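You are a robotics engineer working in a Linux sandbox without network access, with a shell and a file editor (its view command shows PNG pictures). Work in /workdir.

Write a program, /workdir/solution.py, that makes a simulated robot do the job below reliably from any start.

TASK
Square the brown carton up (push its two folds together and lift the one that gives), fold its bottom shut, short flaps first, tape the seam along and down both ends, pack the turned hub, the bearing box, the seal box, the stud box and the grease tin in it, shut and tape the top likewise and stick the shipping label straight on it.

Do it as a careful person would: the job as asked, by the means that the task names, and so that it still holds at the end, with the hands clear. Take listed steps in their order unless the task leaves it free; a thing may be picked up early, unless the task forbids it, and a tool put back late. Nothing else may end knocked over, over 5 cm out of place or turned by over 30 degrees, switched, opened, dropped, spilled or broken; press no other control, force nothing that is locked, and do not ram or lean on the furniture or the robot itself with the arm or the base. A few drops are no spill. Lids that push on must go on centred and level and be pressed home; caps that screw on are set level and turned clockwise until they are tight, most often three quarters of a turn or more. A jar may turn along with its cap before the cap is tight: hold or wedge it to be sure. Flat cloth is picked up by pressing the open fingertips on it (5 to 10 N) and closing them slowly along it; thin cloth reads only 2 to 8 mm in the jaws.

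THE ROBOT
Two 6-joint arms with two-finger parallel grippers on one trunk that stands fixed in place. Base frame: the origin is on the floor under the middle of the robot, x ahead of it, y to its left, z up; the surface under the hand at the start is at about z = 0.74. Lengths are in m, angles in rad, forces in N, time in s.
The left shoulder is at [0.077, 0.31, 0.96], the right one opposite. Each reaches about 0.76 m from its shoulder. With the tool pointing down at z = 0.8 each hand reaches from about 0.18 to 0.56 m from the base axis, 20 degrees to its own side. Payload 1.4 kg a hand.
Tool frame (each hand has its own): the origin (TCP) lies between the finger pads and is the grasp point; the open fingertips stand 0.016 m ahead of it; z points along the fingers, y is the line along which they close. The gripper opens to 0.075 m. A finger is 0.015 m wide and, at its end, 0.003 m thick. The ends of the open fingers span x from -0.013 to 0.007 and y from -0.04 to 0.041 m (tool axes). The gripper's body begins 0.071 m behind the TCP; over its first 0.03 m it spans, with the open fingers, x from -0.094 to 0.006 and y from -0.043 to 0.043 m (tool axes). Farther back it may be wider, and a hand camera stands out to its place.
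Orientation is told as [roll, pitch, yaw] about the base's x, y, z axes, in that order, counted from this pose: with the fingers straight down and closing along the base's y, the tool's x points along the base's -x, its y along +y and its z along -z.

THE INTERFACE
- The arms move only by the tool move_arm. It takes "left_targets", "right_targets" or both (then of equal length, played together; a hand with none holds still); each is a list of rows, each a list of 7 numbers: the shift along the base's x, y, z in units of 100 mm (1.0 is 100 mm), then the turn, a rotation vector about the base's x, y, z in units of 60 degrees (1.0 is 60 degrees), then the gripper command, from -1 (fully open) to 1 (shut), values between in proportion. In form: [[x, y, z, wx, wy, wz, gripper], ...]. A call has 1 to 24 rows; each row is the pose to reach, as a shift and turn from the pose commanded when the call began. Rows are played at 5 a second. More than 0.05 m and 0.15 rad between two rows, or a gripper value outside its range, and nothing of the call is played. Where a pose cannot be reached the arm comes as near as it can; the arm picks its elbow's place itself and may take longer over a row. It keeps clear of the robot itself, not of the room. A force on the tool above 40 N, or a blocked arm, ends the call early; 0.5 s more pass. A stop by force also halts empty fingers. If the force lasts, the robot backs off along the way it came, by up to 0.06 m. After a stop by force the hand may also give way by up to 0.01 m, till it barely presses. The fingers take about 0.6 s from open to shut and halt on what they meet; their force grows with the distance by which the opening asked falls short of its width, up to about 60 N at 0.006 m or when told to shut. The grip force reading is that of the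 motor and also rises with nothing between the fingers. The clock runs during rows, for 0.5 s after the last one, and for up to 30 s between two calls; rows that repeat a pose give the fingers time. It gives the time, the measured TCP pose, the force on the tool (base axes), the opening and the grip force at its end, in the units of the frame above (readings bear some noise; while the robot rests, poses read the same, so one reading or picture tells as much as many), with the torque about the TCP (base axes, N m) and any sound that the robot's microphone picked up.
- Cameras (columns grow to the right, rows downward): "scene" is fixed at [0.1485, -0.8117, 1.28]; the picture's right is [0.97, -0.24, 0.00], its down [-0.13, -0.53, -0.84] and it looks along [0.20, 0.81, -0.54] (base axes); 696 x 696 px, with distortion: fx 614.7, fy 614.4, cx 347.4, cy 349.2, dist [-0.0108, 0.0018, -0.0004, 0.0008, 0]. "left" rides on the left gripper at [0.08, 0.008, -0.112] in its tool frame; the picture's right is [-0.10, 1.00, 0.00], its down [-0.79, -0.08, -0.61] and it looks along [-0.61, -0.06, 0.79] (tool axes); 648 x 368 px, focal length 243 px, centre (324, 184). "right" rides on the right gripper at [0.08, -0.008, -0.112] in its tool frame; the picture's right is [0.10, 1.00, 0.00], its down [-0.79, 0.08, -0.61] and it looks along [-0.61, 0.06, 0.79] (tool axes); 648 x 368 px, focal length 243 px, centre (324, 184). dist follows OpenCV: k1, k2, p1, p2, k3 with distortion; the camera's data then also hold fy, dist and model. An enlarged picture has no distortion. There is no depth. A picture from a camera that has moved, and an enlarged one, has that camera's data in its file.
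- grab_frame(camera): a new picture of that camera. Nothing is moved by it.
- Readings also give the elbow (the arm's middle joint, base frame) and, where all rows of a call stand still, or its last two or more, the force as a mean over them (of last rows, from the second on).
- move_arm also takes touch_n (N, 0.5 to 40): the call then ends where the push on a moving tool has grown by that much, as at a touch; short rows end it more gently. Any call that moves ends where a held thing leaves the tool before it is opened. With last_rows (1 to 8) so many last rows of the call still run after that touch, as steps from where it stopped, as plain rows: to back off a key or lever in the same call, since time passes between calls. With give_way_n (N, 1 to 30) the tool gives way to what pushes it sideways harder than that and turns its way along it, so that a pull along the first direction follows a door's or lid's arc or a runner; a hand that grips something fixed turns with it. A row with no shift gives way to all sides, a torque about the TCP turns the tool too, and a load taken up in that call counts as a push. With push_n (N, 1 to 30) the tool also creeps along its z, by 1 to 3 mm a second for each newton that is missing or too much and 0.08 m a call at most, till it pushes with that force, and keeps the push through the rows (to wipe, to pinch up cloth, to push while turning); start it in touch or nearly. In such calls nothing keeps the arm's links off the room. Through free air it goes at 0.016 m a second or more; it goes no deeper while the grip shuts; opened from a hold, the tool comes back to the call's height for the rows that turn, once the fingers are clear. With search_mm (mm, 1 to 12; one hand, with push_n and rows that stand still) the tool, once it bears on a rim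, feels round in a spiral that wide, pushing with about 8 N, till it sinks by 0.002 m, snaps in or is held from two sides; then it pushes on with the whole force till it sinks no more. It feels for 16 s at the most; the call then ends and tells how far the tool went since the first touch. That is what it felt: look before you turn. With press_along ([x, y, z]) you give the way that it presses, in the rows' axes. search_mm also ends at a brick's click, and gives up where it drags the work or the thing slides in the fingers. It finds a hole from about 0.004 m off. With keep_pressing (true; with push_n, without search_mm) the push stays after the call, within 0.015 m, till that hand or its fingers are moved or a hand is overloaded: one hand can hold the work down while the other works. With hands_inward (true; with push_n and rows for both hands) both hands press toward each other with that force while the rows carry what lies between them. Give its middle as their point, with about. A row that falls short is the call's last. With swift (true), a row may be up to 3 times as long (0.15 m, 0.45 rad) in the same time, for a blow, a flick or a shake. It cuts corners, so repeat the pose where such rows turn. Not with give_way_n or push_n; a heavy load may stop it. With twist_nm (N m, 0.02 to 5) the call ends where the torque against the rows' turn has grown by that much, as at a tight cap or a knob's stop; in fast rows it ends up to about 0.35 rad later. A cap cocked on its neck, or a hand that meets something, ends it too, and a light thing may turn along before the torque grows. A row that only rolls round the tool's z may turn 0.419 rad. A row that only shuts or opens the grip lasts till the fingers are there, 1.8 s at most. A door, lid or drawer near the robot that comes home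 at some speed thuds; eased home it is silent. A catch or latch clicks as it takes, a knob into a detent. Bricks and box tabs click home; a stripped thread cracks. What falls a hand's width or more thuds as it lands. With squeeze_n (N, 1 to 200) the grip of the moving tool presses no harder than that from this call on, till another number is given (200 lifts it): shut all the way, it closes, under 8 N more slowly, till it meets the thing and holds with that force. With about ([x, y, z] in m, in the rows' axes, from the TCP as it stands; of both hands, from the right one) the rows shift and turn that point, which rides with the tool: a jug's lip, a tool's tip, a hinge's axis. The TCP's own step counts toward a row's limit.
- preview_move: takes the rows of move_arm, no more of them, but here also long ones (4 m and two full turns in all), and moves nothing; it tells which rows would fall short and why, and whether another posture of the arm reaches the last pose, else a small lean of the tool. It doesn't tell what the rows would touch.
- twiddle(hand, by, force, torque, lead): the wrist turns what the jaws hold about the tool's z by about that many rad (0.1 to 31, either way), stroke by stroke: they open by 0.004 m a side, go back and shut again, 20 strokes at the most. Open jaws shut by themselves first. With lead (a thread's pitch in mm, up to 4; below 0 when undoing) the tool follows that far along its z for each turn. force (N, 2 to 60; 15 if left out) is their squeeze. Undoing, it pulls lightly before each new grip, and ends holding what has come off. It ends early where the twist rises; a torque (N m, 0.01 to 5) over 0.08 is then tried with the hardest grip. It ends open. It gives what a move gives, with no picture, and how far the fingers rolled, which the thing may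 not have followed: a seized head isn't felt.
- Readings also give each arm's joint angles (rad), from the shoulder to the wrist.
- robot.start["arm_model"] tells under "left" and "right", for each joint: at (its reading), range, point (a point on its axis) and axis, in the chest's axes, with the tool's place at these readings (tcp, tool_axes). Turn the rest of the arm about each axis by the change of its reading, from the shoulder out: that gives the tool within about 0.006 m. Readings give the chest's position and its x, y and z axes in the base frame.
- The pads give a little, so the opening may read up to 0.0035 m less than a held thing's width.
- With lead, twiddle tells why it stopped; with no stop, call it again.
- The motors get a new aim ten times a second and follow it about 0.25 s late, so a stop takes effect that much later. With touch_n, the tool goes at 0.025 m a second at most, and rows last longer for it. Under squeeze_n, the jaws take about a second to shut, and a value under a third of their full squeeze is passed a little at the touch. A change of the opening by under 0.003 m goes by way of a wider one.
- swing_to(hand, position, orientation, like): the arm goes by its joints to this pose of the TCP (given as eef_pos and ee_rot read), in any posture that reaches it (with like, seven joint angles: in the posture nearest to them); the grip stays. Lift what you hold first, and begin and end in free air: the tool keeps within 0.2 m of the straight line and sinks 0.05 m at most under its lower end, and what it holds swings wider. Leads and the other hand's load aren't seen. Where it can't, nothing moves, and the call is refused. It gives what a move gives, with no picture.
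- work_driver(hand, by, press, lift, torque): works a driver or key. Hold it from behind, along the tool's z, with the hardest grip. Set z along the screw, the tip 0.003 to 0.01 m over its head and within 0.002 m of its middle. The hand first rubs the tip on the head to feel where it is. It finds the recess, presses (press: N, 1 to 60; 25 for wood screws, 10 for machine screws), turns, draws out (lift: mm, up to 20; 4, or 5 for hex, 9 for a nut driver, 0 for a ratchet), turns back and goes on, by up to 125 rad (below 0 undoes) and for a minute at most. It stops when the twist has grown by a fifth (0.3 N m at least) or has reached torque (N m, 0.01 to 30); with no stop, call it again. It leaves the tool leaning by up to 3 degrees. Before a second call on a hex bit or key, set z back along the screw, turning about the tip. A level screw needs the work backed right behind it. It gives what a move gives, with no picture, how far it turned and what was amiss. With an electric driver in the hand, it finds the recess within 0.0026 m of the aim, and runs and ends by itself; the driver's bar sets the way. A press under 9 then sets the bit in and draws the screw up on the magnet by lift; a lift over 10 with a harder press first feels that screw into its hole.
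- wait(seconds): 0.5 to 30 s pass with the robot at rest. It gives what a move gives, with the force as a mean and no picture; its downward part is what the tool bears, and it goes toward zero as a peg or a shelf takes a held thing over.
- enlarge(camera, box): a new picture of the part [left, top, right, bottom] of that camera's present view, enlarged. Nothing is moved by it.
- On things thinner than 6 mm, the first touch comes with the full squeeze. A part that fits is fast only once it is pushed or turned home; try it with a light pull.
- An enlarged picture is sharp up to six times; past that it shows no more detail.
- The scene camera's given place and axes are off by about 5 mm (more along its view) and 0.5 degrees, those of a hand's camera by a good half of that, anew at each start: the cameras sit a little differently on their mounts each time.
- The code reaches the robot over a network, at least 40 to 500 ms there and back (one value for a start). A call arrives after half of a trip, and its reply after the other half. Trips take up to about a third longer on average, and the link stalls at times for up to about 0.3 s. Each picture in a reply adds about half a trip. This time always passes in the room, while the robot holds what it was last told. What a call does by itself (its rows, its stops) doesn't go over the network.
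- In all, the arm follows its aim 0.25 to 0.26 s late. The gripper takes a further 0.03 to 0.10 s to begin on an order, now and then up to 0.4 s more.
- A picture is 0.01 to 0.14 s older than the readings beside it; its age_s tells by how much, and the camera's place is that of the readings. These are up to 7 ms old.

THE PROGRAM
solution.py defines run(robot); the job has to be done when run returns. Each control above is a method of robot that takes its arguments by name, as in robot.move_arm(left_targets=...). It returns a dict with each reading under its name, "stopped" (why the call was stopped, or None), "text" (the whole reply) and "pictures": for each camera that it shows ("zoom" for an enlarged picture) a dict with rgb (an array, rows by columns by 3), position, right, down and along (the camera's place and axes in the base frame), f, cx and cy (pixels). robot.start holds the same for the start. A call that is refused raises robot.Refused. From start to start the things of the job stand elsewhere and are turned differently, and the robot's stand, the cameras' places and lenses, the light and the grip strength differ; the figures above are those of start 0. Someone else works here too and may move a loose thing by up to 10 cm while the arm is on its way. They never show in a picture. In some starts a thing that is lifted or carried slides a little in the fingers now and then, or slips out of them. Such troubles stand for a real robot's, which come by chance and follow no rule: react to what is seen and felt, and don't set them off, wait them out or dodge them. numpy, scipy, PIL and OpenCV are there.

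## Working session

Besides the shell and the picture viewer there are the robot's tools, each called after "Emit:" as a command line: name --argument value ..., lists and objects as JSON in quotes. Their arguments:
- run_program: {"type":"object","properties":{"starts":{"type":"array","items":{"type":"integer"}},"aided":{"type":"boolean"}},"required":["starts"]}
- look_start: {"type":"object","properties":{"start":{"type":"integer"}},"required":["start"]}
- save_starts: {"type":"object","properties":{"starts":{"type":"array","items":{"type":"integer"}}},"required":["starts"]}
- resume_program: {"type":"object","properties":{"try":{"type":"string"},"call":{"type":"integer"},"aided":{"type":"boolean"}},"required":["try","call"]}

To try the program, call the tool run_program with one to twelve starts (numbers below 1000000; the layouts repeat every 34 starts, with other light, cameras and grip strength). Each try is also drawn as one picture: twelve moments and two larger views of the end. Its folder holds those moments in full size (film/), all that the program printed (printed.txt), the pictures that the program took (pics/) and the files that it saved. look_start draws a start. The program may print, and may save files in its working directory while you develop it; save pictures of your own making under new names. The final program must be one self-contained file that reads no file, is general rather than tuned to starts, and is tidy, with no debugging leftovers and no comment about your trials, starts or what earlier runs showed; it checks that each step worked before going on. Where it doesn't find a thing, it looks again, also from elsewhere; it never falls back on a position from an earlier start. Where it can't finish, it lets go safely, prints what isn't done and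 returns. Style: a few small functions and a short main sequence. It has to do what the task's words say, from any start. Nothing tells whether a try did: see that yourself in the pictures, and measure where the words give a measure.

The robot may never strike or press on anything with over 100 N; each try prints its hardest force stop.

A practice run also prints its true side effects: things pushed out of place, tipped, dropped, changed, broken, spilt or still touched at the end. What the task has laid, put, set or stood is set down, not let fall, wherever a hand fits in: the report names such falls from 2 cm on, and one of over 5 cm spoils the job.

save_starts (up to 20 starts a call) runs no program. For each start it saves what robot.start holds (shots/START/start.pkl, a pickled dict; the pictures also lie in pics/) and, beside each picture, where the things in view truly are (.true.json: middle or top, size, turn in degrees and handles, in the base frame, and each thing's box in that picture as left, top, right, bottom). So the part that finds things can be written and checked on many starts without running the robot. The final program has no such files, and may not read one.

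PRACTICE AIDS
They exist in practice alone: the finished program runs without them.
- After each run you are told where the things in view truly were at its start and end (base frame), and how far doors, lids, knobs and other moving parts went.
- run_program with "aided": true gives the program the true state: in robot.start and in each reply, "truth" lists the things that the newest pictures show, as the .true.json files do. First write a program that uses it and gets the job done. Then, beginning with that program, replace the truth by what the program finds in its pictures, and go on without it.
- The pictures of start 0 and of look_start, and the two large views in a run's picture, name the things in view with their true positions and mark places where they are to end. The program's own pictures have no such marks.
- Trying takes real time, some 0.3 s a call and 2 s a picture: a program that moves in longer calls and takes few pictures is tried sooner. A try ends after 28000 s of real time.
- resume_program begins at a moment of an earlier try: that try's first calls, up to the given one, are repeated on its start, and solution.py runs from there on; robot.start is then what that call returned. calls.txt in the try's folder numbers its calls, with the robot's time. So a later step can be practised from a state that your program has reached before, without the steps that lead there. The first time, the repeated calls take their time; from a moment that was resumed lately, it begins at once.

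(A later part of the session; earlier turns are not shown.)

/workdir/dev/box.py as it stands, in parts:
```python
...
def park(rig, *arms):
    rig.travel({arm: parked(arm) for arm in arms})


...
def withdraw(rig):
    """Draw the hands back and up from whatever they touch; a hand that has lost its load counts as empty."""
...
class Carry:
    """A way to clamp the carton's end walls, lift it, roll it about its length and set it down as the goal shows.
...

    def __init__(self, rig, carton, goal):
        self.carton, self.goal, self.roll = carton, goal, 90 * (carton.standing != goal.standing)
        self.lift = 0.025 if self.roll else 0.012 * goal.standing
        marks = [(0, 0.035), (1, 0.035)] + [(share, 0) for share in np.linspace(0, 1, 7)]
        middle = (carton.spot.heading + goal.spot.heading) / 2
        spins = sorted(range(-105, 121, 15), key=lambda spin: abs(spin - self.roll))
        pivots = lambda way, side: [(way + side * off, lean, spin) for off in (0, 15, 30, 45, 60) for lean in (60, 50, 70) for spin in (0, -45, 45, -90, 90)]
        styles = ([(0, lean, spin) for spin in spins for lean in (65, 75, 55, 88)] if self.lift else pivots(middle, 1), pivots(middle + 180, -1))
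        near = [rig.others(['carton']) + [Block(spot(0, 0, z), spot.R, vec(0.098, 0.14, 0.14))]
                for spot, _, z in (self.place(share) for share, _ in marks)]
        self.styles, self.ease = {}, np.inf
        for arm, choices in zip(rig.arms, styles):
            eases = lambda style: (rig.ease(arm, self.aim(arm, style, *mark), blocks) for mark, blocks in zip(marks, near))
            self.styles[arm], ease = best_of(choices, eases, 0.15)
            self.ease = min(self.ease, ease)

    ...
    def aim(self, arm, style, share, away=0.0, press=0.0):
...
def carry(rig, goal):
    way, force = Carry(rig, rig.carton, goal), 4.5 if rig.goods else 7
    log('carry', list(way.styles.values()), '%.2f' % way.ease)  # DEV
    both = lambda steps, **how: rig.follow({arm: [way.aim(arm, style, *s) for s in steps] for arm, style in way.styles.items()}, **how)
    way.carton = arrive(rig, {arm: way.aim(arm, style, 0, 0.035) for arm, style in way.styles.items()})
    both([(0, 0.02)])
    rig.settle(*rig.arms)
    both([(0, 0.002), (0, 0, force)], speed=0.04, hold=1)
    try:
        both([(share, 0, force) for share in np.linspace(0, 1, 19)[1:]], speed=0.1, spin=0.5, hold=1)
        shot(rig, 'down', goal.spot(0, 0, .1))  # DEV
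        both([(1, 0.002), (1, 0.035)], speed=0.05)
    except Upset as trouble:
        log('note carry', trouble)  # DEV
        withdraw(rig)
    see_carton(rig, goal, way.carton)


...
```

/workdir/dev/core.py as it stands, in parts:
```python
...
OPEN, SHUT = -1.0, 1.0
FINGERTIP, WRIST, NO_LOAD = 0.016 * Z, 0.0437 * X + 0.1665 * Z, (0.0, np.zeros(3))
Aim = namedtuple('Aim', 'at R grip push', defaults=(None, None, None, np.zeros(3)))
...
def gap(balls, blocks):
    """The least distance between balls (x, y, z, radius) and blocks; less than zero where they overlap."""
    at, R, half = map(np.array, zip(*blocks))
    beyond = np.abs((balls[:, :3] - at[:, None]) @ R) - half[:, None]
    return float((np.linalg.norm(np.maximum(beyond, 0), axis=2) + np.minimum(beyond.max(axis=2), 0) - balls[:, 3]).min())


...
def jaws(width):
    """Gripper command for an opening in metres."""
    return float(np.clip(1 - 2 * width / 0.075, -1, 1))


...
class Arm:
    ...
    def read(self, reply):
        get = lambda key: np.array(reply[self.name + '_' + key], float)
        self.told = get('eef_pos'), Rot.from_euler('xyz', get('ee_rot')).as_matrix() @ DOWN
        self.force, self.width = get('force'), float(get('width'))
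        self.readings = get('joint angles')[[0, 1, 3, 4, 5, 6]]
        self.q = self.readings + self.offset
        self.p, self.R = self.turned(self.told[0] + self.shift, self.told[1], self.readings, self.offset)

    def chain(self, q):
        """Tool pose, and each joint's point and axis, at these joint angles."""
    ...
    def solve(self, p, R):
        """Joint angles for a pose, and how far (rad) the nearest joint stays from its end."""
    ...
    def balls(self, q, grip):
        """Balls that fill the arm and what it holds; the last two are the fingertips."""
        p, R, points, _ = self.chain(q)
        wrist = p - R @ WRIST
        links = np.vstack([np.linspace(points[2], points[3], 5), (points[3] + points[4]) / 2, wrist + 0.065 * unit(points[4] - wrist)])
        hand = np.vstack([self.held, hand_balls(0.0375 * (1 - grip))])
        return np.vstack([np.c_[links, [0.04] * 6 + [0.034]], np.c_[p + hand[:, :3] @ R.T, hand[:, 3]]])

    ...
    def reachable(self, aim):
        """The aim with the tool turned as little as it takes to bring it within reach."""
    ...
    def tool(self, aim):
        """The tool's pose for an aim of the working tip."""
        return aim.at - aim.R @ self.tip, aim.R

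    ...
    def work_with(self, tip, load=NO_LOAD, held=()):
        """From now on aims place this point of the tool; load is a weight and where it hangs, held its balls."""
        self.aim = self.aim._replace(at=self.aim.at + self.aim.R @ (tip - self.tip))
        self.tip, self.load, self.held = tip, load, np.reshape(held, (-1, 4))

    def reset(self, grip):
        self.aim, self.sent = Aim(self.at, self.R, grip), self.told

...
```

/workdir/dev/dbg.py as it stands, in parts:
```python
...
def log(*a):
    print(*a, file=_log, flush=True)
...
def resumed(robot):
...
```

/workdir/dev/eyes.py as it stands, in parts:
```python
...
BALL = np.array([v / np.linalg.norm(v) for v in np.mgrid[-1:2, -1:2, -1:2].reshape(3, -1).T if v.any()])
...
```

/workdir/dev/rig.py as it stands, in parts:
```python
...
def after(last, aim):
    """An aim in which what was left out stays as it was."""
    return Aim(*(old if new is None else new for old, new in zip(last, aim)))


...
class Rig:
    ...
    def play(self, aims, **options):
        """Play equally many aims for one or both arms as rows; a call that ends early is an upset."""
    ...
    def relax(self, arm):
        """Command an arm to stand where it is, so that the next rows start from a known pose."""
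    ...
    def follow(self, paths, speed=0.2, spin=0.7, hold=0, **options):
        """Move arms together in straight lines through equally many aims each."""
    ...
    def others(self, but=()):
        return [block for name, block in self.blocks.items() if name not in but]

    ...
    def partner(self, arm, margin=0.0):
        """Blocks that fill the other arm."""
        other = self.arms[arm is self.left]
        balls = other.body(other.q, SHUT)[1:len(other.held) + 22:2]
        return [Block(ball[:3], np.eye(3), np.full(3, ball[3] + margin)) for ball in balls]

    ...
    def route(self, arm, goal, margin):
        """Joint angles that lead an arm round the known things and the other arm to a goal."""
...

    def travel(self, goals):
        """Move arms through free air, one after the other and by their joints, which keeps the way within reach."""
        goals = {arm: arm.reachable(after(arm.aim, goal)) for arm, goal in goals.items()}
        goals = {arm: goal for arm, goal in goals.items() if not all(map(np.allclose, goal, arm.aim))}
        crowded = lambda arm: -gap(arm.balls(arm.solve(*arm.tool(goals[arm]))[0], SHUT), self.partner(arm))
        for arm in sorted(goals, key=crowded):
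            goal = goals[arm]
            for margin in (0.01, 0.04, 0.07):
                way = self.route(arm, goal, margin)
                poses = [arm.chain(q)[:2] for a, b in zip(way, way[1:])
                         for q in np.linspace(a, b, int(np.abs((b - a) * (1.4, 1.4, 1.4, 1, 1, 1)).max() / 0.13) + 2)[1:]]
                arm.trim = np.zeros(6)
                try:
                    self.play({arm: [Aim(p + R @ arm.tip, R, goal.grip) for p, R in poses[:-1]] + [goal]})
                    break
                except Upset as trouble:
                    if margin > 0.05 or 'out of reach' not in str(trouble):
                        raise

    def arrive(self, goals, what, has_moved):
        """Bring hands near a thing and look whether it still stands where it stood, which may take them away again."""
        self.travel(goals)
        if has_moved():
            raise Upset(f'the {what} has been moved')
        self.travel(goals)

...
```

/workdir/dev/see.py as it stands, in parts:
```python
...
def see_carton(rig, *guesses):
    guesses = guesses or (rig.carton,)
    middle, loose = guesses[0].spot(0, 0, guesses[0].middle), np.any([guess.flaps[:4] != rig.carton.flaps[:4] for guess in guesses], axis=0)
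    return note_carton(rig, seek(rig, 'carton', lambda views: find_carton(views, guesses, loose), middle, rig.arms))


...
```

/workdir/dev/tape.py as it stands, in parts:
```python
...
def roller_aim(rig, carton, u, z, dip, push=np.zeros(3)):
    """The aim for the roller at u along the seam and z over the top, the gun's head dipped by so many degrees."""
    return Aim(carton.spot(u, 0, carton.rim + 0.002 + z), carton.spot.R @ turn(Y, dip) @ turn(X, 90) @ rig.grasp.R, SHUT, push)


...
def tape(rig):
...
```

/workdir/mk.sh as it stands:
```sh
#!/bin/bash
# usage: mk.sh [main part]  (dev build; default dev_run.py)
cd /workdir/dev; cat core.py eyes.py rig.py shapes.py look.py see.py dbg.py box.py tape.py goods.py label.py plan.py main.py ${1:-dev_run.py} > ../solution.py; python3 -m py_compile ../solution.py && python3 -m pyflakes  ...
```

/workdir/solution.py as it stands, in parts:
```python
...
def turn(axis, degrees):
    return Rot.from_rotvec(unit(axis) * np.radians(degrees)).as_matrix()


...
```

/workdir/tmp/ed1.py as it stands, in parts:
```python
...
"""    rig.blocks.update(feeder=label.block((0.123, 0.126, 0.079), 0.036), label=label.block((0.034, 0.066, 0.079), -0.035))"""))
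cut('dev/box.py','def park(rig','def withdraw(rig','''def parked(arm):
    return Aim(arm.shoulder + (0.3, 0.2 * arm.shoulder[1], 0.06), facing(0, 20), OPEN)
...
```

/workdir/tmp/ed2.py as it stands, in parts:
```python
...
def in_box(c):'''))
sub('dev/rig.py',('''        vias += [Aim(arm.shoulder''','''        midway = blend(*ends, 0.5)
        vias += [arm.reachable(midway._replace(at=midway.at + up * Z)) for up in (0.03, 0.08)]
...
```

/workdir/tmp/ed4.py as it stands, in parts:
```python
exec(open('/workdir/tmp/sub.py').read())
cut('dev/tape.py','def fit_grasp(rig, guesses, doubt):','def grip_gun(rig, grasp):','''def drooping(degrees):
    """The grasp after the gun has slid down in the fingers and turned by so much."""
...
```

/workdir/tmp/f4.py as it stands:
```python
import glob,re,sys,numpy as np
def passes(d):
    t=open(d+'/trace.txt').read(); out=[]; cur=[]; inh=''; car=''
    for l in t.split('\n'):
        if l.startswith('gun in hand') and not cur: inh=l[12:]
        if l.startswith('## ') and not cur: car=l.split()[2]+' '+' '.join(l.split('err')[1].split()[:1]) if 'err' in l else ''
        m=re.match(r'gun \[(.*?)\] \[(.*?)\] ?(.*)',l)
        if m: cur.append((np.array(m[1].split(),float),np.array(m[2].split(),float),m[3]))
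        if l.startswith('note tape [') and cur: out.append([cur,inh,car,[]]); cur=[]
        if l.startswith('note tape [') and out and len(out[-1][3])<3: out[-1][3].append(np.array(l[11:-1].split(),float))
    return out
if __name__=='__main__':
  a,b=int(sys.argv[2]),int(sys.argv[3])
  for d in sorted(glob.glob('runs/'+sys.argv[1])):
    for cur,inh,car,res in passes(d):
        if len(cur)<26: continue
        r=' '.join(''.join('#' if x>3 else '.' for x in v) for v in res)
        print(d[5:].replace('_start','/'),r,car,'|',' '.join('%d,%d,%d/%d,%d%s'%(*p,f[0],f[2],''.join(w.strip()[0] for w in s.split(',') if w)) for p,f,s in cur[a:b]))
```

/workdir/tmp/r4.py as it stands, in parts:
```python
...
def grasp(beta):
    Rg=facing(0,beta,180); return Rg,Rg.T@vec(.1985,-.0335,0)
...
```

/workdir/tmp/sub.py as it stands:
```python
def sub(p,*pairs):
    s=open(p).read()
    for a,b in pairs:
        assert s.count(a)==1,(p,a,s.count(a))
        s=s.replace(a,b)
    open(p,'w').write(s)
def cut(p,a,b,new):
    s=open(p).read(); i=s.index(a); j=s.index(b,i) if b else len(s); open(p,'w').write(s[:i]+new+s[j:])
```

```bash
cd /workdir; n=$(grep -n "===== tape2" runs/065_start204/trace.txt | cut -d: -f1); tail -n +$n runs/065_start204/trace.txt | grep -v '^[LR] t.*F [-0-9,]* w[0-9.]* c[0-9/]* *$' | cut -c1-200 | head -90
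```

```text
===== tape2 t=1118.90 cpu 72 00:34:26
find [ 0.316 -0.719 19.966] score 0.77 q 0.69
# red tape 0.316,-0.719,20 err -1,1,-0
gun in hand q0.59 -2.7 [ 3. -0.  8.] T-0.0
gun in hand q0.53 -5.1 q0.53 -5.5 q0.54 -4.7 q0.48 2.9 [ 5. -0.  8.] T0.4
carton q 0.84
## 847 0.400,-0.202,-50 w91 [46 89 52 90] err 2,-3,0 bbf=90 btf=47 ftf=53 lbf=90 ltf=88 lw=89 rtf=88
carton q 0.87
## 854 0.400,-0.202,-50 w91 [91 90 90 90] err 1,-4,-0 bbf=90 btf=90 ftf=90 lbf=90 ltf=90 lw=89 rbf=90 rtf=90
gun in hand q0.32 -3.6 q0.31 -6.2 q0.32 -0.4 q0.42 3.6 [ 2. -0.  8.] T1.6
gun at q0.41 6.3 [-8.732 -3.865 -8.949] err [  7.  -2. -11.]
gun [114.  -2. -52.] [ 6. -0. -4.] 
gun [114.  -0. -37.] [ 6. -0. -5.] 
gun [114.  -0. -13.] [ 5.  0. -5.] 
gun [98. -3.  4.] [ 3.  1. -3.] 
gun [80. -1. 15.] [ 1.  1. -4.] 
gun [91. -8.  3.] [ 0.  0. -2.] 
gun [83. -5.  2.] [ 0. -0.  2.] 
gun [60. -3.  3.] [ 1. -0.  2.] 
gun [31. -0.  2.] [1. 1. 1.] 
gun [3. 1. 3.] [1. 0. 2.] 
shot 872 half bbf=90 btf=90 ftf=90 lbf=90 ltf=90 lw=89 rbf=90 rtf=90
gun [-26.  -3.   4.] [2. 2. 0.] 
gun [-48.  -1.   5.] [1. 0. 2.] 
gun [-77.   8.   6.] [ 0. -1.  2.] 
gun [-112.   20.   -0.] [-2. -0. -1.] 
gun [-119.    5.  -24.] [ 0. -1. -3.] 
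gun [-76.  -4.  18.] [-0. -0. -4.] 
gun [-113.   -7.   16.] [ 2. -0. -4.] 
shot 885 steady bbf=90 btf=47 ftf=90 lbf=90 ltf=90 lw=89 rbf=90 rtf=90
gun [-124.   -0.   -1.] [-0. -1. -5.] 
gun [-126.    1.  -12.] [ 1. -0. -4.] 
gun [-95. -17.   2.] [ 0.  0. -3.] 
gun [-67. -28.  15.] [-0. -0. -4.] 
gun [-56. -18.  11.] [0. 0. 2.] 
R t1212 at 350,-170,846 e 26,-59,49 d -19,-8,-8 F -1,-2,5 w21.8 c37/7  right hand out of reach, approached as far as the arm can:row 1 (row 1: the arm would meet the robot's body; short by 0.027 m and
note tape the seam right hand out of reach, approached as far as the arm can
carton q 0.89
## 898 0.399,-0.231,-39 w91 [40 90 52 90] err 3,-4,0 bbf=90 btf=42 ftf=53 lbf=90 ltf=88 lw=89 rtf=88
gun in hand q0.41 -6.5 q0.39 -6.8 q0.41 -6.5 q0.33 2.4 [ 5. -0.  8.] T0.9
gun at q0.61 -3.8 [3.052 4.993 1.759] err [-2. -4. -1.]
find [ 0.322 -0.723 22.806] score 0.69 q 0.63
# red tape 0.322,-0.723,23 err 0,2,1
carry [(0, 65, -60), (75.66933981270455, 70, -45)] -0.02
L t1262 at 320,-108,812 e 31,36,24 d 2,0,0 F 1,1,2 w59.6 c52/8  left hand out of reach, approached as far as the arm can:row 2 (row 2: the arm would meet the robot's body; short by 0.022 m and 0.017 r
L t1262 at 320,-108,812 e 0,0,0 d 0,0,0 F 1,1,2 w59.6 c11/6  left hand out of reach, approached as far as the arm can:row 2 (row 2: the arm would meet the robot's body; short by 0.022 m and 0.017 ra
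L t1263 at 320,-108,812 e 31,36,24 d 2,0,0 F 0,0,1 w59.6 c52/8  left hand out of reach, approached as far as the arm can:row 1 (row 1: the arm would meet the robot's body; short by 0.027 m and 0.017 r
L t1263 at 320,-108,812 e 0,0,0 d 0,0,0 F 0,0,1 w59.6 c11/6  left hand out of reach, approached as far as the arm can:row 1 (row 1: the arm would meet the robot's body; short by 0.027 m and 0.017 ra
L t1264 at 320,-108,812 e 31,36,24 d 2,0,0 F 0,0,0 w59.6 c52/8  left hand out of reach, approached as far as the arm can:row 1 (row 1: the arm would meet the robot's body; short by 0.026 m and 0.017 r
L t1264 at 320,-108,812 e 0,0,0 d 0,0,0 F 0,0,0 w59.6 c11/6  left hand out of reach, approached as far as the arm can:row 1 (row 1: the arm would meet the robot's body; short by 0.026 m and 0.017 ra
note move the carton left hand out of reach, approached as far as the arm can
L t1265 at 320,-108,812 e 19,-33,-82 d 0,0,0 F 0,0,1 w59.6 c100/6  left hand out of reach, approached as far as the arm can:row 2 (row 2: the arm would meet the robot's body; short by 0.015 m and 0.0 
L t1265 at 320,-108,812 e 0,0,0 d 0,0,0 F 0,0,1 w59.6 c11/6  left hand out of reach, approached as far as the arm can:row 2 (row 2: the arm would meet the robot's body; short by 0.015 m and 0.0 rad)
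carton q 0.81
## 931 0.398,-0.231,-39 w91 [41 90 53 90] err 3,-4,0 bbf=90 btf=42 fbf=90 ftf=53 lbf=90 ltf=88 lw=89 rtf=88
carry [(0, 65, -60), (75.53667539327785, 70, -45)] -0.02
L t1272 at 320,-108,812 e 31,35,24 d 2,0,0 F 0,0,0 w59.6 c52/8  left hand out of reach, approached as far as the arm can:row 1 (row 1: the arm would meet the robot's body; short by 0.026 m and 0.017 r
L t1272 at 320,-108,812 e 0,0,0 d 0,0,0 F 0,0,0 w59.6 c11/6  left hand out of reach, approached as far as the arm can:row 1 (row 1: the arm would meet the robot's body; short by 0.026 m and 0.017 ra
L t1273 at 320,-108,812 e 31,35,24 d 2,0,0 F 0,0,0 w59.6 c52/8  left hand out of reach, approached as far as the arm can:row 1 (row 1: the arm would meet the robot's body; short by 0.028 m and 0.017 r
L t1273 at 320,-108,812 e 0,0,0 d 0,0,0 F 0,0,0 w59.6 c11/6  left hand out of reach, approached as far as the arm can:row 1 (row 1: the arm would meet the robot's body; short by 0.028 m and 0.017 ra
L t1274 at 320,-108,812 e 31,35,24 d 2,0,0 F 0,1,1 w59.6 c52/8  left hand out of reach, approached as far as the arm can:row 1 (row 1: the arm would meet the robot's body; short by 0.027 m and 0.017 r
L t1274 at 320,-108,812 e 0,0,0 d 0,0,0 F 0,1,1 w59.6 c11/6  left hand out of reach, approached as far as the arm can:row 1 (row 1: the arm would meet the robot's body; short by 0.027 m and 0.017 ra
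note move the carton left hand out of reach, approached as far as the arm can
L t1275 at 320,-108,812 e 19,-33,-82 d 0,0,0 F 0,0,0 w59.6 c100/6  left hand out of reach, approached as far as the arm can:row 2 (row 2: the arm would meet the robot's body; short by 0.015 m and 0.0 
L t1275 at 320,-108,812 e 0,0,0 d 0,0,0 F 0,0,0 w59.6 c11/6  left hand out of reach, approached as far as the arm can:row 2 (row 2: the arm would meet the robot's body; short by 0.015 m and 0.0 rad)
carton q 0.82
## 944 0.398,-0.231,-39 w91 [41 90 53 90] err 3,-4,0 bbf=90 btf=42 fbf=90 ftf=53 lbf=90 ltf=88 lw=89 rtf=88
carry [(0, 65, -60), (75.51875186943252, 70, -45)] -0.02
L t1281 at 320,-109,812 e 31,35,24 d 2,0,0 F -1,1,0 w59.6 c52/8  left hand out of reach, approached as far as the arm can:row 1 (row 1: the arm would meet the robot's body; short by 0.027 m and 0.017 
L t1281 at 320,-109,812 e 0,0,0 d 0,0,0 F -1,1,0 w59.6 c11/6  left hand out of reach, approached as far as the arm can:row 1 (row 1: the arm would meet the robot's body; short by 0.027 m and 0.017 ra
L t1282 at 320,-109,812 e 31,35,24 d 2,0,0 F 0,0,1 w59.6 c52/8  left hand out of reach, approached as far as the arm can:row 1 (row 1: the arm would meet the robot's body; short by 0.027 m and 0.017 r
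L t1282 at 320,-109,812 e 0,0,0 d 0,0,0 F 0,0,1 w59.6 c11/6  left hand out of reach, approached as far as the arm can:row 1 (row 1: the arm would meet the robot's body; short by 0.027 m and 0.017 ra
L t1283 at 320,-109,812 e 31,35,24 d 2,0,0 F 0,0,0 w59.6 c52/8  left hand out of reach, approached as far as the arm can:row 1 (row 1: the arm would meet the robot's body; short by 0.026 m and 0.017 r
L t1283 at 320,-109,812 e 0,0,0 d 0,0,0 F 0,0,0 w59.6 c11/6  left hand out of reach, approached as far as the arm can:row 1 (row 1: the arm would meet the robot's body; short by 0.026 m and 0.017 ra
note move the carton left hand out of reach, approached as far as the arm can
L t1284 at 320,-109,812 e 19,-33,-82 d 0,0,0 F 0,0,1 w59.6 c100/6  left hand out of reach, approached as far as the arm can:row 2 (row 2: the arm would meet the robot's body; short by 0.016 m and 0.0 
L t1284 at 320,-109,812 e 0,0,0 d 0,0,0 F 0,0,1 w59.6 c11/6  left hand out of reach, approached as far as the arm can:row 2 (row 2: the arm would meet the robot's body; short by 0.016 m and 0.0 rad)
carton q 0.81
## 957 0.398,-0.231,-39 w91 [41 90 53 90] err 3,-4,0 bbf=90 btf=42 fbf=90 ftf=53 lbf=90 ltf=88 lw=89 rtf=88
carry [(0, 65, -60), (75.5182592647304, 70, -45)] -0.02
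L t1291 at 321,-109,812 e 31,34,25 d 2,0,0 F 0,0,0 w59.6 c52/8  left hand out of reach, approached as far as the arm can:row 1 (row 1: the arm would meet the robot's body; short by 0.026 m and 0.017 r
L t1291 at 321,-109,812 e 0,0,0 d 0,0,0 F 0,0,0 w59.6 c11/6  left hand out of reach, approached as far as the arm can:row 1 (row 1: the arm would meet the robot's body; short by 0.026 m and 0.017 ra
L t1292 at 321,-109,812 e 31,34,25 d 2,0,0 F 0,-1,1 w59.6 c52/8  left hand out of reach, approached as far as the arm can:row 1 (row 1: the arm would meet the robot's body; short by 0.026 m and 0.017 
L t1292 at 321,-109,812 e 0,0,0 d 0,0,0 F 0,-1,1 w59.6 c11/6  left hand out of reach, approached as far as the arm can:row 1 (row 1: the arm would meet the robot's body; short by 0.026 m and 0.017 ra
L t1292 at 321,-109,812 e 31,34,25 d 2,0,0 F 0,0,1 w59.6 c52/8  left hand out of reach, approached as far as the arm can:row 1 (row 1: the arm would meet the robot's body; short by 0.028 m and 0.017 r
L t1292 at 321,-109,812 e 0,0,0 d 0,0,0 F 0,0,1 w59.6 c11/6  left hand out of reach, approached as far as the arm can:row 1 (row 1: the arm would meet the robot's body; short by 0.028 m and 0.017 ra
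note move the carton left hand out of reach, approached as far as the arm can
L t1294 at 321,-109,812 e 19,-33,-82 d 0,0,0 F 0,0,1 w59.6 c100/6  left hand out of reach, approached as far as the arm can:row 2 (row 2: the arm would meet the robot's body; short by 0.015 m and 0.0 
L t1294 at 321,-109,812 e 0,0,0 d 0,0,0 F 0,0,1 w59.6 c11/6  left hand out of reach, approached as far as the arm can:row 2 (row 2: the arm would meet the robot's body; short by 0.015 m and 0.0 rad)
carton q 0.81
```

```bash
cd /workdir; awk '$2>1255 && $2<1266' runs/065_start204/calls.txt | cut -c1-150; cat dev/e_prev.py; for r in 063_start157 064_start186 059_start68; do grep -B3 -m1 "robot's body" runs/$r/trace.txt | cut -c1-260; done; grep -m3 -B2 "other arm" runs/064_start190/trace.txt | cut -c1-260
```

```text
860 1255.6 s move_arm
861 1261.4 s move_arm
862 1262.4 s move_arm
863 1263.3 s move_arm
864 1264.2 s move_arm
865 1265.2 s move_arm


def run(robot):
    rig=Rig(robot); L,R=rig.arms; rs=np.random.RandomState(start_no()); out=[]
    arm=L if start_no()%2 else R
    other=R if arm is L else L
    rig.travel({other:Aim(other.shoulder+(.25,other.shoulder[1]*.8,.1),facing(0,10),OPEN),arm:Aim(vec(.36,0,1.0),facing(0,30),SHUT)})
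    while len(out)<260:
        a=Aim(vec(rs.uniform(.2,.42),rs.uniform(-.3,.3),rs.uniform(.66,.9)),facing(rs.uniform(-100,100),rs.uniform(10,75),rs.uniform(-100,100)),SHUT)
        q,room=arm.solve(*arm.tool(a))
        if room<.05: continue
        g=gap(arm.balls(q,SHUT),[rig.blocks['bench']])
        if not -.035<g<.03: continue
        up=a._replace(at=a.at+vec(.04,0,.14))
        if arm.solve(*arm.tool(up))[1]<.05: continue
        rows=[]
        for b in (up,a):
            p,Rm=arm.tool(b); rows.append([*((p-arm.sent[0])*10).tolist(),*(rotvec(Rm@arm.sent[1].T)/np.radians(60)).tolist(),1])
        try: t=robot.preview_move(**{arm.name+'_targets':rows})['text']
        except robot.Refused as e: t='REF '+str(e)
        out.append((arm.name,q,g,t))
    pickle.dump((out,robot.start),open('prev.pkl','wb'))
R t177 at 448,-368,770 e -1,1,0 d 0,0,0 F 0,0,0 w0.0 c5/3 
L t179 at 302,-143,754 e 2,0,1 d 0,0,0 F 0,0,6 w0.0 c50/9 
R t179 at 448,-369,757 e 0,-1,4 d 0,0,0 F -1,2,12 w0.0 c38/4 
L t182 at 401,-167,753 e 6,5,0 d 1,-1,1 F -4,4,6 w0.0 c39/6  right hand out of reach, approached as far as the arm can:row 13 (row 13: the arm would meet the robot's body; short by 0.01 m and 0.0 rad
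L t118 at 300,-115,794 e -2,2,-6 d 0,0,0 F 1,-1,-1 w0.0 c10/1 
carton q 0.87
## 075 0.326,-0.284,-96 w2 [ 1  1 -1 -1] err 3,0,0 
L t121 at 301,-119,766 e -1,2,-4 d 0,0,0 F -1,1,0 w0.0 c8/1  right hand out of reach, approached as far as the arm can:row 1 (row 1: the arm would meet the robot's body; short by 0.024 m and 0.0 rad)
## 381 0.386,-0.076,-54 w87 [88 90 87 90] err 1,1,-0 bbf=90 fbf=90 lbf=91 lw=87 rbf=90
L t496 at 367,443,1029 e -1,1,0 d 0,0,0 F -1,0,-2 w74.9 c3/7 
L t497 at 359,361,1020 e -1,1,0 d 0,0,0 F 1,0,1 w74.9 c4/7 
R t498 at 270,9,979 e -117,306,8 d -57,-50,65 F 1,0,-4 w21.9 c606/91  right hand out of reach, approached as far as the arm can:row 2 (row 2: the arm would meet the robot's body; short by 0.018 m and 0.0 rad)
L t478 at 414,-145,876 e -12,16,-41 d 5,5,1 F 2,5,5 w0.0 c45/4 
note 29 5 r0.056
R t479 at 425,-207,959 e -11,-12,14 d 2,0,-1 F -6,-8,7 w0.1 c46/2  right hand out of reach, approached as far as the arm can:row 1 (row 1: the arm would meet the other arm; short by 0.008 m and 0.017 rad)
L t479 at 413,-146,876 e -12,15,-41 d 4,5,1 F 4,6,6 w0.0 c53/5  right hand out of reach, approached as far as the arm can:row 1 (row 1: the arm would meet the other arm; short by 0.008 m and 0.017 rad)
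--
## 864 0.423,-0.120,-86 w92 [  0 -48  -4 -38] err 9,-4,-1 bbf=90 fbf=90 lbf=90 ltf=-37 lw=88
carry [(0, 55, 0), (84.6723453456983, 50, -45)] 0.15
R t1288 at 402,239,860 e -78,642,-163 d 2,-13,51 F 1,2,1 w0.0 c644/54  right hand out of reach, approached as far as the arm can:row 2 (row 2: the arm would meet the other arm; short by 0.007 m and 0.0 rad)
```

```bash
cd /workdir; for r in 063_start157 064_start186 064_start190; do echo == $r; grep -n "out of reach" runs/$r/trace.txt | wc -l; grep -E "^(=====|note)" runs/$r/trace.txt | grep -v '^note [0-9]' | tail -9| cut -c1-200; done; grep -A12 -m1 "R t1288" runs/064_start190/trace.txt | cut -c1-230;  grep -B6 -m1 "R t1288" runs/064_start190/trace.txt | cut -c1-200; grep -A8 -m1 "R t498" runs/059_start68/trace.txt | cut -c1-200
```

```text
== 063_start157
29
note square the carton up right hand out of reach, approached as far as the arm can
===== stand t=367.20 cpu 60 22:03:20
===== short t=393.60 cpu 61 22:03:41
===== long t=420.70 cpu 63 22:04:04
note fold the long flaps left hand out of reach, approached as far as the arm can
note fold the long flaps left hand out of reach, approached as far as the arm can
note fold the long flaps left hand out of reach, approached as far as the arm can
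note fold the long flaps left hand out of reach, approached as far as the arm can
note FAIL long Stuck('could not fold the long flaps') [('until', 1221)]
== 064_start186
28
note square the carton up right hand out of reach, approached as far as the arm can
note square the carton up right hand out of reach, approached as far as the arm can
note square the carton up right hand out of reach, approached as far as the arm can
note square the carton up right hand out of reach, approached as far as the arm can
note square the carton up right hand out of reach, approached as far as the arm can
note square the carton up right hand out of reach, approached as far as the arm can
note square the carton up right hand out of reach, approached as far as the arm can
note square the carton up right hand out of reach, approached as far as the arm can
note FAIL square Stuck('could not square the carton up') [('until', 1226)]
== 064_start190
22
note tape [17 17 17]
note tape [22 23 22]
===== flip t=746.90 cpu 60 23:16:32
===== pack t=803.50 cpu 66 23:17:50
note pack the stud box the stud box is not in the hand
note move the carton right hand out of reach, approached as far as the arm can
note move the carton right hand out of reach, approached as far as the arm can
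note move the carton right hand out of reach, approached as far as the arm can
note FAIL pack Stuck('could not move the carton') [('until', 1221), ('<lambda>', 1964), ('pack_good', 1951), ('bring', 1407), ('until', 1226)]
R t1288 at 402,239,860 e -78,642,-163 d 2,-13,51 F 1,2,1 w0.0 c644/54  right hand out of reach, approached as far as the arm can:row 2 (row 2: the arm would meet the other arm; short by 0.007 m and 0.0 rad)
R t1289 at 402,237,856 e 0,0,0 d 0,0,0 F 0,1,-1 w0.0 c15/3 
R t1290 at 405,234,857 e -18,694,-176 d 0,-15,57 F 2,5,0 w0.0 c689/61  right hand out of reach, approached as far as the arm can:row 1 (row 1: the arm would meet the other arm; short by 0.023 m and 0.035 rad)
R t1291 at 404,234,856 e 0,0,0 d 0,0,0 F 0,1,0 w0.0 c18/3 
R t1292 at 414,224,854 e -9,684,-178 d 0,-14,56 F 1,1,-1 w0.0 c681/60  right hand out of reach, approached as far as the arm can:row 1 (row 1: the arm would meet the other arm; short by 0.014 m and 0.017 rad)
R t1293 at 413,224,853 e 0,0,0 d 0,0,0 F -1,-1,1 w0.0 c17/3 
note move the carton right hand out of reach, approached as far as the arm can
L t1294 at 379,201,1058 e 0,0,-1 d 0,1,0 F 1,0,1 w75.0 c6/4 
R t1295 at 403,217,864 e 17,7,-85 d 0,0,0 F 1,2,-1 w0.0 c71/3  right hand out of reach, approached as far as the arm can:row 3 (row 3: the arm would meet the other arm; short by 0.011 m and 0.0 rad)
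R t1296 at 404,216,862 e 0,0,0 d 0,0,0 F -1,-1,0 w0.0 c15/3 
carton q 0.78
## 876 0.422,-0.120,-86 w92 [ -2 -48  -6 -37] err 9,-4,-1 bbf=90 fbf=90 lbf=90 ltf=-37 lw=88 rbf=90
carry [(0, 55, 0), (84.7196962825913, 50, -45)] 0.15
note pack the stud box the stud box is not in the hand
L t1282 at 379,201,1059 e 0,1,0 d 0,1,0 F 0,-1,1 w75.0 c6/4 
R t1284 at 364,270,840 e -1,-2,-11 d -1,0,0 F 0,-1,0 w0.0 c13/3 
carton q 0.76
## 864 0.423,-0.120,-86 w92 [  0 -48  -4 -38] err 9,-4,-1 bbf=90 fbf=90 lbf=90 ltf=-37 lw=88
carry [(0, 55, 0), (84.6723453456983, 50, -45)] 0.15
R t1288 at 402,239,860 e -78,642,-163 d 2,-13,51 F 1,2,1 w0.0 c644/54  right hand out of reach, approached as far as the arm can:row 2 (row 2: the arm would meet the other arm; short by 0.007 m and 0.
R t498 at 270,9,979 e -117,306,8 d -57,-50,65 F 1,0,-4 w21.9 c606/91  right hand out of reach, approached as far as the arm can:row 2 (row 2: the arm would meet the robot's body; short by 0.018 m and 
R t499 at 266,20,961 e 0,0,0 d 0,0,0 F 1,0,-4 w21.9 c22/4 
R t500 at 265,18,961 e -135,408,-7 d -37,-37,72 F 1,-1,-5 w21.9 c671/86  right hand out of reach, approached as far as the arm can:row 1 (row 1: the arm would meet the robot's body; short by 0.021 m a
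R t501 at 261,26,942 e 0,0,0 d 0,0,0 F 0,-3,-5 w21.9 c25/5 
R t507 at 342,-469,973 e -3,-1,-4 d 0,1,0 F 3,-2,-1 w21.9 c34/8  heard:snap
R t512 at 485,-656,871 e 4,23,12 d -2,0,5 F -2,4,-6 w21.9 c28/6 
R t514 at 469,-718,844 e 0,1,6 d 0,0,0 F -2,5,-4 w21.9 c27/6 
gun in hand q0.46 [ 1.583 -1.928 -8.345] [0.145 0.346 0.544] err [2. 3. 8.]
R t516 at 472,-721,800 e 4,-2,17 d -1,-2,0 F 0,0,-3 w21.9 c22/5 
```

```bash
cd /workdir; python3 - <<'E'
exec(open('/workdir/tmp/sub.py').read())
cut('dev/rig.py','    def travel(self, goals):','    def arrive(','''    def lead(self, arm, goal, margin):
        """Move an arm through free air by its joints, which keeps the way within reach."""
        way = self.route(arm, goal, margin)
        poses = [arm.chain(q)[:2] for a, b in zip(way, way[1:])
                 for q in np.linspace(a, b, int(np.abs((b - a) * (1.4, 1.4, 1.4, 1, 1, 1)).max() / 0.13) + 2)[1:]]
        arm.trim = np.zeros(6)
        self.play({arm: [Aim(p + R @ arm.tip, R, goal.grip) for p, R in poses[:-1]] + [goal]})

    def sidestep(self, arm):
        """Shift an arm that has come too near the trunk or the other arm to where it has more room."""
        robot, things, grip = self.partner(arm, 0.055) + [self.blocks['bench']], self.others(), arm.aim.grip
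        need = min(gap(arm.balls(arm.q, grip), things), 0.01)

        def room(aim):
            q, joints = arm.solve(*arm.tool(aim))
            return gap(arm.balls(q, grip), robot) + 10 * min(gap(arm.balls(q, grip), things) - need, 0) + min(joints - 0.03, 0)
        if gap(arm.balls(arm.q, grip), robot) < 0.02 and not arm.aim.push.any():
            with suppress(Upset):
                self.follow({arm: [max((Aim(arm.at + 0.05 * way, arm.aim.R) for way in BALL), key=lambda aim: room(aim))]}, speed=0.1)

    def travel(self, goals):
        """Bring arms to their goals, one after the other."""
        goals = {arm: arm.reachable(after(arm.aim, goal)) for arm, goal in goals.items()}
        crowded = lambda arm: -gap(arm.balls(arm.solve(*arm.tool(goals[arm]))[0], SHUT), self.partner(arm))
        for margin in (0.01, 0.04, 0.06, 0.07):
            try:
                for arm in sorted(goals, key=crowded):
                    if not all(map(np.allclose, goals[arm], arm.aim)):
                        self.lead(arm, goals[arm], margin)
                return
            except Upset as trouble:
                if margin > 0.06 or 'out of reach' not in str(trouble):
                    raise
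                for arm in self.arms:
                    self.sidestep(arm)

''')
sub('dev/rig.py',("key=lambda aim: room(aim))","key=room)"))
E
cat > dev/e_jam.py <<'E'


def run(robot):
    rig, name = resumed(robot)
    for arm in rig.arms:
        arm.work_with(FINGERTIP); arm.reset(jaws(arm.width)); rig.relax(arm)
    rig.grasp = None
    see_carton(rig)
    for k in range(2):
        try:
            park(rig, *rig.arms); log('note parked'); break
        except Upset as e:
            log('note', e); withdraw(rig)
    see_carton(rig)
E
./mk.sh e_jam.py; awk '$2>1283 && $2<1297' runs/064_start190/calls.txt | cut -c1-60; ls ckpt | grep -E '^(204|190)_'
```

```text
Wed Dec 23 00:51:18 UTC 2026
804 1284.0 s move_arm
805 1284.2 s enlarge
806 1284.5 s grab_frame
807 1284.9 s grab_frame
808 1288.0 s move_arm
809 1288.9 s swing_to
810 1290.0 s move_arm
811 1290.9 s swing_to
812 1292.0 s move_arm
813 1293.0 s swing_to
814 1293.9 s move_arm
815 1295.2 s move_arm
816 1296.1 s swing_to
817 1296.3 s enlarge
818 1296.7 s grab_frame
190_231.00.pkl
190_337.20.pkl
190_393.20.pkl
190_423.00.pkl
190_43.60.pkl
190_557.30.pkl
190_746.90.pkl
190_803.50.pkl
204_1024.80.pkl
204_1056.10.pkl
204_1118.90.pkl
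204_118.90.pkl
204_215.90.pkl
204_243.70.pkl
204_270.40.pkl
204_331.80.pkl
204_41.30.pkl
204_479.90.pkl
204_526.40.pkl
```

Emit:
resume_program --try "065_start204" --call 865 --aided true

```text
start 204: the program ran to its end; ended at 1277 s after 10 calls; force stops 0; side effects: none; picture: runs/066_start204/film.png
truly, at the start (base frame, m): brown carton middle [0.311, -0.149, 0.742], turned -84.0 degrees; turned hub middle [0.426, 0.008, 0.755], turned 162.0 degrees; brown carton inside top [0.272, -0.153, 0.818], turned -84.0 degrees; bearing box middle [0.262, 0.051, 0.75], turned 85.0 degrees; seal box middle [0.43, 0.104, 0.751], turned -66.0 degrees; stud box middle [0.301, 0.24, 0.754], turned -14.0 degrees; grease tin middle [0.476, 0.254, 0.753], turned 0.0 degrees; shipping label middle [0.532, 0.104, 0.815], turned -76.0 degrees; brown carton left wall middle [0.308, -0.119, 0.748], turned to 2.0 degrees (shut 90.0, open 0.0); brown carton left bottom flap middle [0.229, -0.128, 0.748], turned to 0.0 degrees (shut 90.0, open 0.0); brown carton front bottom flap middle [0.228, -0.158, 0.742], turned to 0.0 degrees (shut 90.0, open 0.0); brown carton left top flap middle [0.388, -0.111, 0.748], turned to 0.0 degrees (shut 90.0, open 0.0); brown carton front top flap middle [0.395, -0.141, 0.742], turned to 0.0 degrees (shut 90.0, open 0.0); brown carton back wall middle [0.327, -0.298, 0.751], turned to 178.0 degrees (shut 90.0, open 0.0); brown carton back bottom flap middle [0.243, -0.307, 0.751], turned to 0.0 degrees (shut 90.0, open 0.0); brown carton back top flap middle [0.41, -0.29, 0.751], turned to 0.0 degrees (shut 90.0, open 0.0)
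truly, at the end (base frame, m): brown carton middle [0.445, -0.169, 0.787], turned -39.0 degrees; grease tin middle [0.421, -0.21, 0.787], turned -101.0 degrees; shipping label middle [0.532, 0.104, 0.815], turned -76.0 degrees; brown carton back top flap middle [0.368, -0.272, 0.861], turned to 42.3 degrees (shut 90.0, open 0.0); brown carton right top flap middle [0.452, -0.274, 0.831], turned to 87.6 degrees (shut 90.0, open 0.0); brown carton back wall middle [0.352, -0.292, 0.787], turned to 91.4 degrees (shut 90.0, open 0.0); brown carton front top flap middle [0.426, -0.193, 0.856], turned to 53.2 degrees (shut 90.0, open 0.0); brown carton left top flap middle [0.346, -0.187, 0.83], turned to 88.2 degrees (shut 90.0, open 0.0); brown carton right wall middle [0.482, -0.297, 0.787], turned to 88.6 degrees (shut 90.0, open 0.0); brown carton back bottom flap middle [0.376, -0.262, 0.742], turned to 90.0 degrees (shut 90.0, open 0.0); brown carton left wall middle [0.315, -0.164, 0.787], turned to 88.6 degrees (shut 90.0, open 0.0); carton leaflet middle [0.655, -0.192, 0.873], turned -90.0 degrees; label feeder middle [0.564, 0.112, 0.777], turned -76.0 degrees; red tape gun middle [0.322, -0.725, 0.769], turned 22.0 degrees
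truly, parts that move: brown carton left wall turns from 90 (shut) to 0 (open) degrees: 2 at the start, 2 to 92.4 on the way, 88.6 at the end; brown carton left bottom flap turns from 90 (shut) to 0 (open) degrees: 0 at the start, -0.3 to 151.1 on the way, 89.7 at the end; brown carton front bottom flap turns from 90 (shut) to 0 (open) degrees: 0 at the start, -0.8 to 90.3 on the way, 90 at the end; brown carton left top flap turns from 90 (shut) to 0 (open) degrees: 0 at the start, -78.4 to 141.2 on the way, 88.2 at the end; brown carton front top flap turns from 90 (shut) to 0 (open) degrees: 0 at the start, -0.6 to 90.3 on the way, 53.2 at the end; brown carton back wall turns from 90 (shut) to 0 (open) degrees: 178 at the start, 45 to 178 on the way, 91.4 at the end; brown carton back bottom flap turns from 90 (shut) to 0 (open) degrees: 0 at the start, -1.1 to 90.3 on the way, 90 at the end; brown carton back top flap turns from 90 (shut) to 0 (open) degrees: 0 at the start, -1.3 to 90.3 on the way, 42.3 at the end
```

```bash
cd /workdir; ls runs | tail -2; cut -c1-240 runs/$(ls runs | tail -1)/trace.txt | head -40
```

```text
065_start229
066_start204
resume /workdir/ckpt/204_1118.90.pkl tape2 1265.0
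L t1265 at 320,-108,812 e 0,0,0 d 0,0,0 F 0,2,1 w59.4 c11/6  left hand out of reach, approached as far as the arm can:row 2 (row 2: the arm would meet the robot's body; short by 0.015 m and 0.0 rad) arm_model:{'left': {'at': [-0.54559, 0.08
R t1266 at 508,-320,791 e 0,0,0 d 0,0,0 F -1,1,1 w0.0 c11/3 
carton q 0.78
## 931 0.398,-0.232,-39 w91 [43 90 53 90] err 3,-5,0 bbf=90 ftf=53 lbf=90 ltf=88 lw=89 rbf=90 rtf=88
L t1272 at 362,358,1020 e 2,-2,1 d -1,-1,0 F 1,-1,1 w74.7 c2/6 
R t1277 at 360,-360,1019 e 0,0,0 d 0,0,0 F -2,0,-2 w75.0 c9/4 
note parked
carton q 0.90
## 936 0.399,-0.230,-39 w91 [42 90 52 90] err 2,-3,0 bbf=90 btf=42 ftf=53 ltf=88 rbf=90 rtf=88
```

```bash
cd /workdir; cat tmp/f5.py; OMP_NUM_THREADS=1 python3 tmp/f5.py '06[45]_*' | cut -c1-200
```

```text
import pickle,glob,re,sys,numpy as np
sys.path.insert(0,'tmp')
from f4 import passes
def records(d):
    out={}; f=open(d+'/views.pkl','rb')
    while True:
        try: r=pickle.load(f); out[r[0]]=r
        except EOFError: return out
for d in sorted(glob.glob('runs/'+sys.argv[1])):
    t=open(d+'/trace.txt').read(); R=records(d); P=[p for p in passes(d) if len(p[0])>=26]
    shots={k:[x for x in re.findall(r'^shot (\d+) %s'%k,t,re.M)] for k in ('half','steady','finish')}
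    hands=re.findall(r'^gun in hand q(\S+) \[.*?\] \[(.*?)\]',t,re.M)
    for i,p in enumerate(P):
        out=[]
        for k in shots:
            if i>=len(shots[k]): continue
            n=shots[k][i]; key=[x for x in R if x.startswith(n) and x.endswith('zoom')]
            key=[x for x in key if len(x.split('_')[0])==(3 if i<3 or d[-3:]!='175' else 4)] or key
            T=R[key[0]][-1]; g=T.get('red tape gun'); c=T.get('brown carton')
            if not g or not c: out.append(k+' -'); continue
            v=np.array(g['centre'])-g['handles'][0]; y=np.radians(c['yaw']); a=np.array([np.cos(y),np.sin(y),0]); a*=np.sign(a[0]); n_=np.cross([0,0,1],a)
            out.append('%s tilt %d yaw %d lat %.1f dip %.0f'%(k,g['tilt'],(g['yaw']-c['yaw']+90)%180-90,np.degrees(np.arcsin(v@n_/np.linalg.norm(v))),np.degrees(np.arctan2(-v[2],v@a))+10.2))
        r=' '.join(''.join('#' if x>3 else '.' for x in v) for v in p[3])
        print(d[-3:],r,' | '.join(out))
171 #####...## ### ... half tilt 94 yaw 42 lat 3.2 dip 85 | steady tilt 91 yaw 5 lat 5.3 dip 24 | finish tilt 93 yaw 7 lat 5.1 dip 32
171 #######.## ### ... half tilt 94 yaw 46 lat 3.7 dip 86 | steady tilt 92 yaw 6 lat 5.0 dip 25 | finish tilt 94 yaw 7 lat 5.6 dip 33
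171 ########## ### ... half tilt 94 yaw 43 lat 3.4 dip 86 | steady tilt 91 yaw 6 lat 5.5 dip 24 | finish tilt 93 yaw 8 lat 6.2 dip 33
171 ########## ### #.. half tilt 93 yaw 30 lat 2.5 dip 85 | steady tilt 90 yaw 4 lat 4.1 dip 24 | finish tilt 93 yaw 5 lat 4.4 dip 32
175 ########## ### ... half tilt 96 yaw 43 lat 5.5 dip 83 | steady tilt 91 yaw 7 lat 7.1 dip 23 | finish tilt 93 yaw 10 lat 8.3 dip 31
175 ########## ### ... half tilt 96 yaw 52 lat 5.9 dip 85 | steady tilt 91 yaw 7 lat 6.8 dip 24 | finish tilt 94 yaw 10 lat 8.5 dip 31
175 ########## ### ... half tilt 97 yaw 52 lat 6.6 dip 84 | steady tilt 92 yaw 8 lat 7.3 dip 24 | finish tilt 94 yaw 11 lat 9.5 dip 31
175 ########## ### ### half tilt 93 yaw 29 lat 2.3 dip 85 | steady tilt 91 yaw 4 lat 3.4 dip 24 | finish tilt 91 yaw 5 lat 4.3 dip 31
181 ########## ### ### half tilt 92 yaw 16 lat 1.3 dip 84 | steady tilt 91 yaw 4 lat 3.2 dip 24 | finish tilt 93 yaw 5 lat 3.4 dip 32
181 ########## ### ### half tilt 92 yaw 18 lat 2.1 dip 82 | steady tilt 91 yaw 5 lat 4.8 dip 23 | finish tilt 93 yaw 8 lat 6.2 dip 33
183 ########## ### ### half tilt 89 yaw -10 lat -1.4 dip 84 | steady tilt 90 yaw -1 lat -1.4 dip 24 | finish tilt 91 yaw 0 lat -0.4 dip 32
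185 ########## ### ... half tilt 93 yaw 18 lat 2.4 dip 81 | steady tilt 90 yaw 4 lat 3.4 dip 22 | finish tilt 91 yaw 3 lat 2.5 dip 27
185 ########## ### ### half tilt 95 yaw 41 lat 4.4 dip 85 | steady tilt 90 yaw 5 lat 4.9 dip 24 | finish tilt 89 yaw 3 lat 3.4 dip 29
189 ########## ### #.. half tilt 93 yaw 35 lat 3.6 dip 85 | steady tilt 91 yaw 5 lat 5.1 dip 25 | finish tilt 93 yaw 8 lat 6.3 dip 33
189 ########## ### #.. half tilt 93 yaw 34 lat 3.6 dip 85 | steady tilt 91 yaw 5 lat 5.1 dip 25 | finish tilt 93 yaw 7 lat 5.8 dip 32
189 ########## ### #.. half tilt 92 yaw 24 lat 2.3 dip 85 | steady tilt 90 yaw 4 lat 3.7 dip 25 | finish tilt 92 yaw 6 lat 5.8 dip 32
189 ########## ### #.. half tilt 93 yaw 31 lat 3.1 dip 84 | steady tilt 91 yaw 4 lat 4.1 dip 25 | finish tilt 92 yaw 6 lat 6.0 dip 33
190 ########## ### ### half tilt 93 yaw 25 lat 3.0 dip 83 | steady tilt 91 yaw 5 lat 4.3 dip 22 | finish tilt 94 yaw 8 lat 6.2 dip 33
193 ########## ### ### half tilt 93 yaw 35 lat 2.4 dip 86 | steady tilt 90 yaw 4 lat 4.0 dip 25 | finish tilt 91 yaw 4 lat 3.4 dip 31
204 ########## ### ### half tilt 90 yaw 0 lat -0.6 dip 85 | steady tilt 89 yaw 2 lat 1.8 dip 22 | finish tilt 91 yaw 2 lat 1.8 dip 31
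211 ########## ### #.. half tilt 92 yaw 22 lat 2.2 dip 84 | steady tilt 90 yaw 3 lat 3.5 dip 23 | finish tilt 92 yaw 5 lat 4.6 dip 31
211 ########## ### #.. half tilt 92 yaw 21 lat 2.0 dip 84 | steady tilt 90 yaw 4 lat 3.7 dip 23 | finish tilt 93 yaw 6 lat 5.2 dip 31
229 ########## ### ### half tilt 91 yaw 5 lat 0.3 dip 84 | steady tilt 89 yaw 1 lat 0.7 dip 23 | finish tilt 91 yaw 1 lat 1.1 dip 31
229 ########## ### ### half tilt 90 yaw 0 lat 0.1 dip 83 | steady tilt 90 yaw 1 lat 1.2 dip 22 | finish tilt 91 yaw 3 lat 2.6 dip 32
```

```bash
cd /workdir; python3 - <<'E'
exec(open('/workdir/tmp/sub.py').read())
sub('dev/tape.py',("""    return Aim(carton.spot(u, 0, carton.rim + 0.002 + z), carton.spot.R @ turn(Y, dip) @ turn(X, 90) @ rig.grasp.R, SHUT, push)""",
"""    twist = turn(Z, np.interp(dip, (40, 80), (-1.5, 0)))
    return Aim(carton.spot(u, 0, carton.rim + 0.002 + z), carton.spot.R @ twist @ turn(Y, dip) @ turn(X, 90) @ rig.grasp.R, SHUT, push)"""),
('''the gun's head dipped by so many degrees."""''','''the gun's head dipped by so many degrees; a low handle twists the wrist."""'''))
sub('dev/box.py',("""    def __init__(self, rig, carton, goal):
        self.carton, self.goal, self.roll = carton, goal, 90 * (carton.standing != goal.standing)
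        self.lift = 0.025 if self.roll else 0.012 * goal.standing
""","""    def __init__(self, rig, carton, goal, lifted=True):
        self.carton, self.goal, self.roll = carton, goal, 90 * (carton.standing != goal.standing)
        self.lift = 0.025 if self.roll else 0.012 * goal.standing * lifted
"""),("""    log('carry', list""","""    if way.ease < 0.03:
        way = max(way, Carry(rig, rig.carton, goal, False), key=lambda each: each.ease)
    log('carry', list"""))
E
./mk.sh; cp solution.py old/solution_0110.py; cp -r dev old/dev_0110
```

```text
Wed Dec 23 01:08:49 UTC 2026
```

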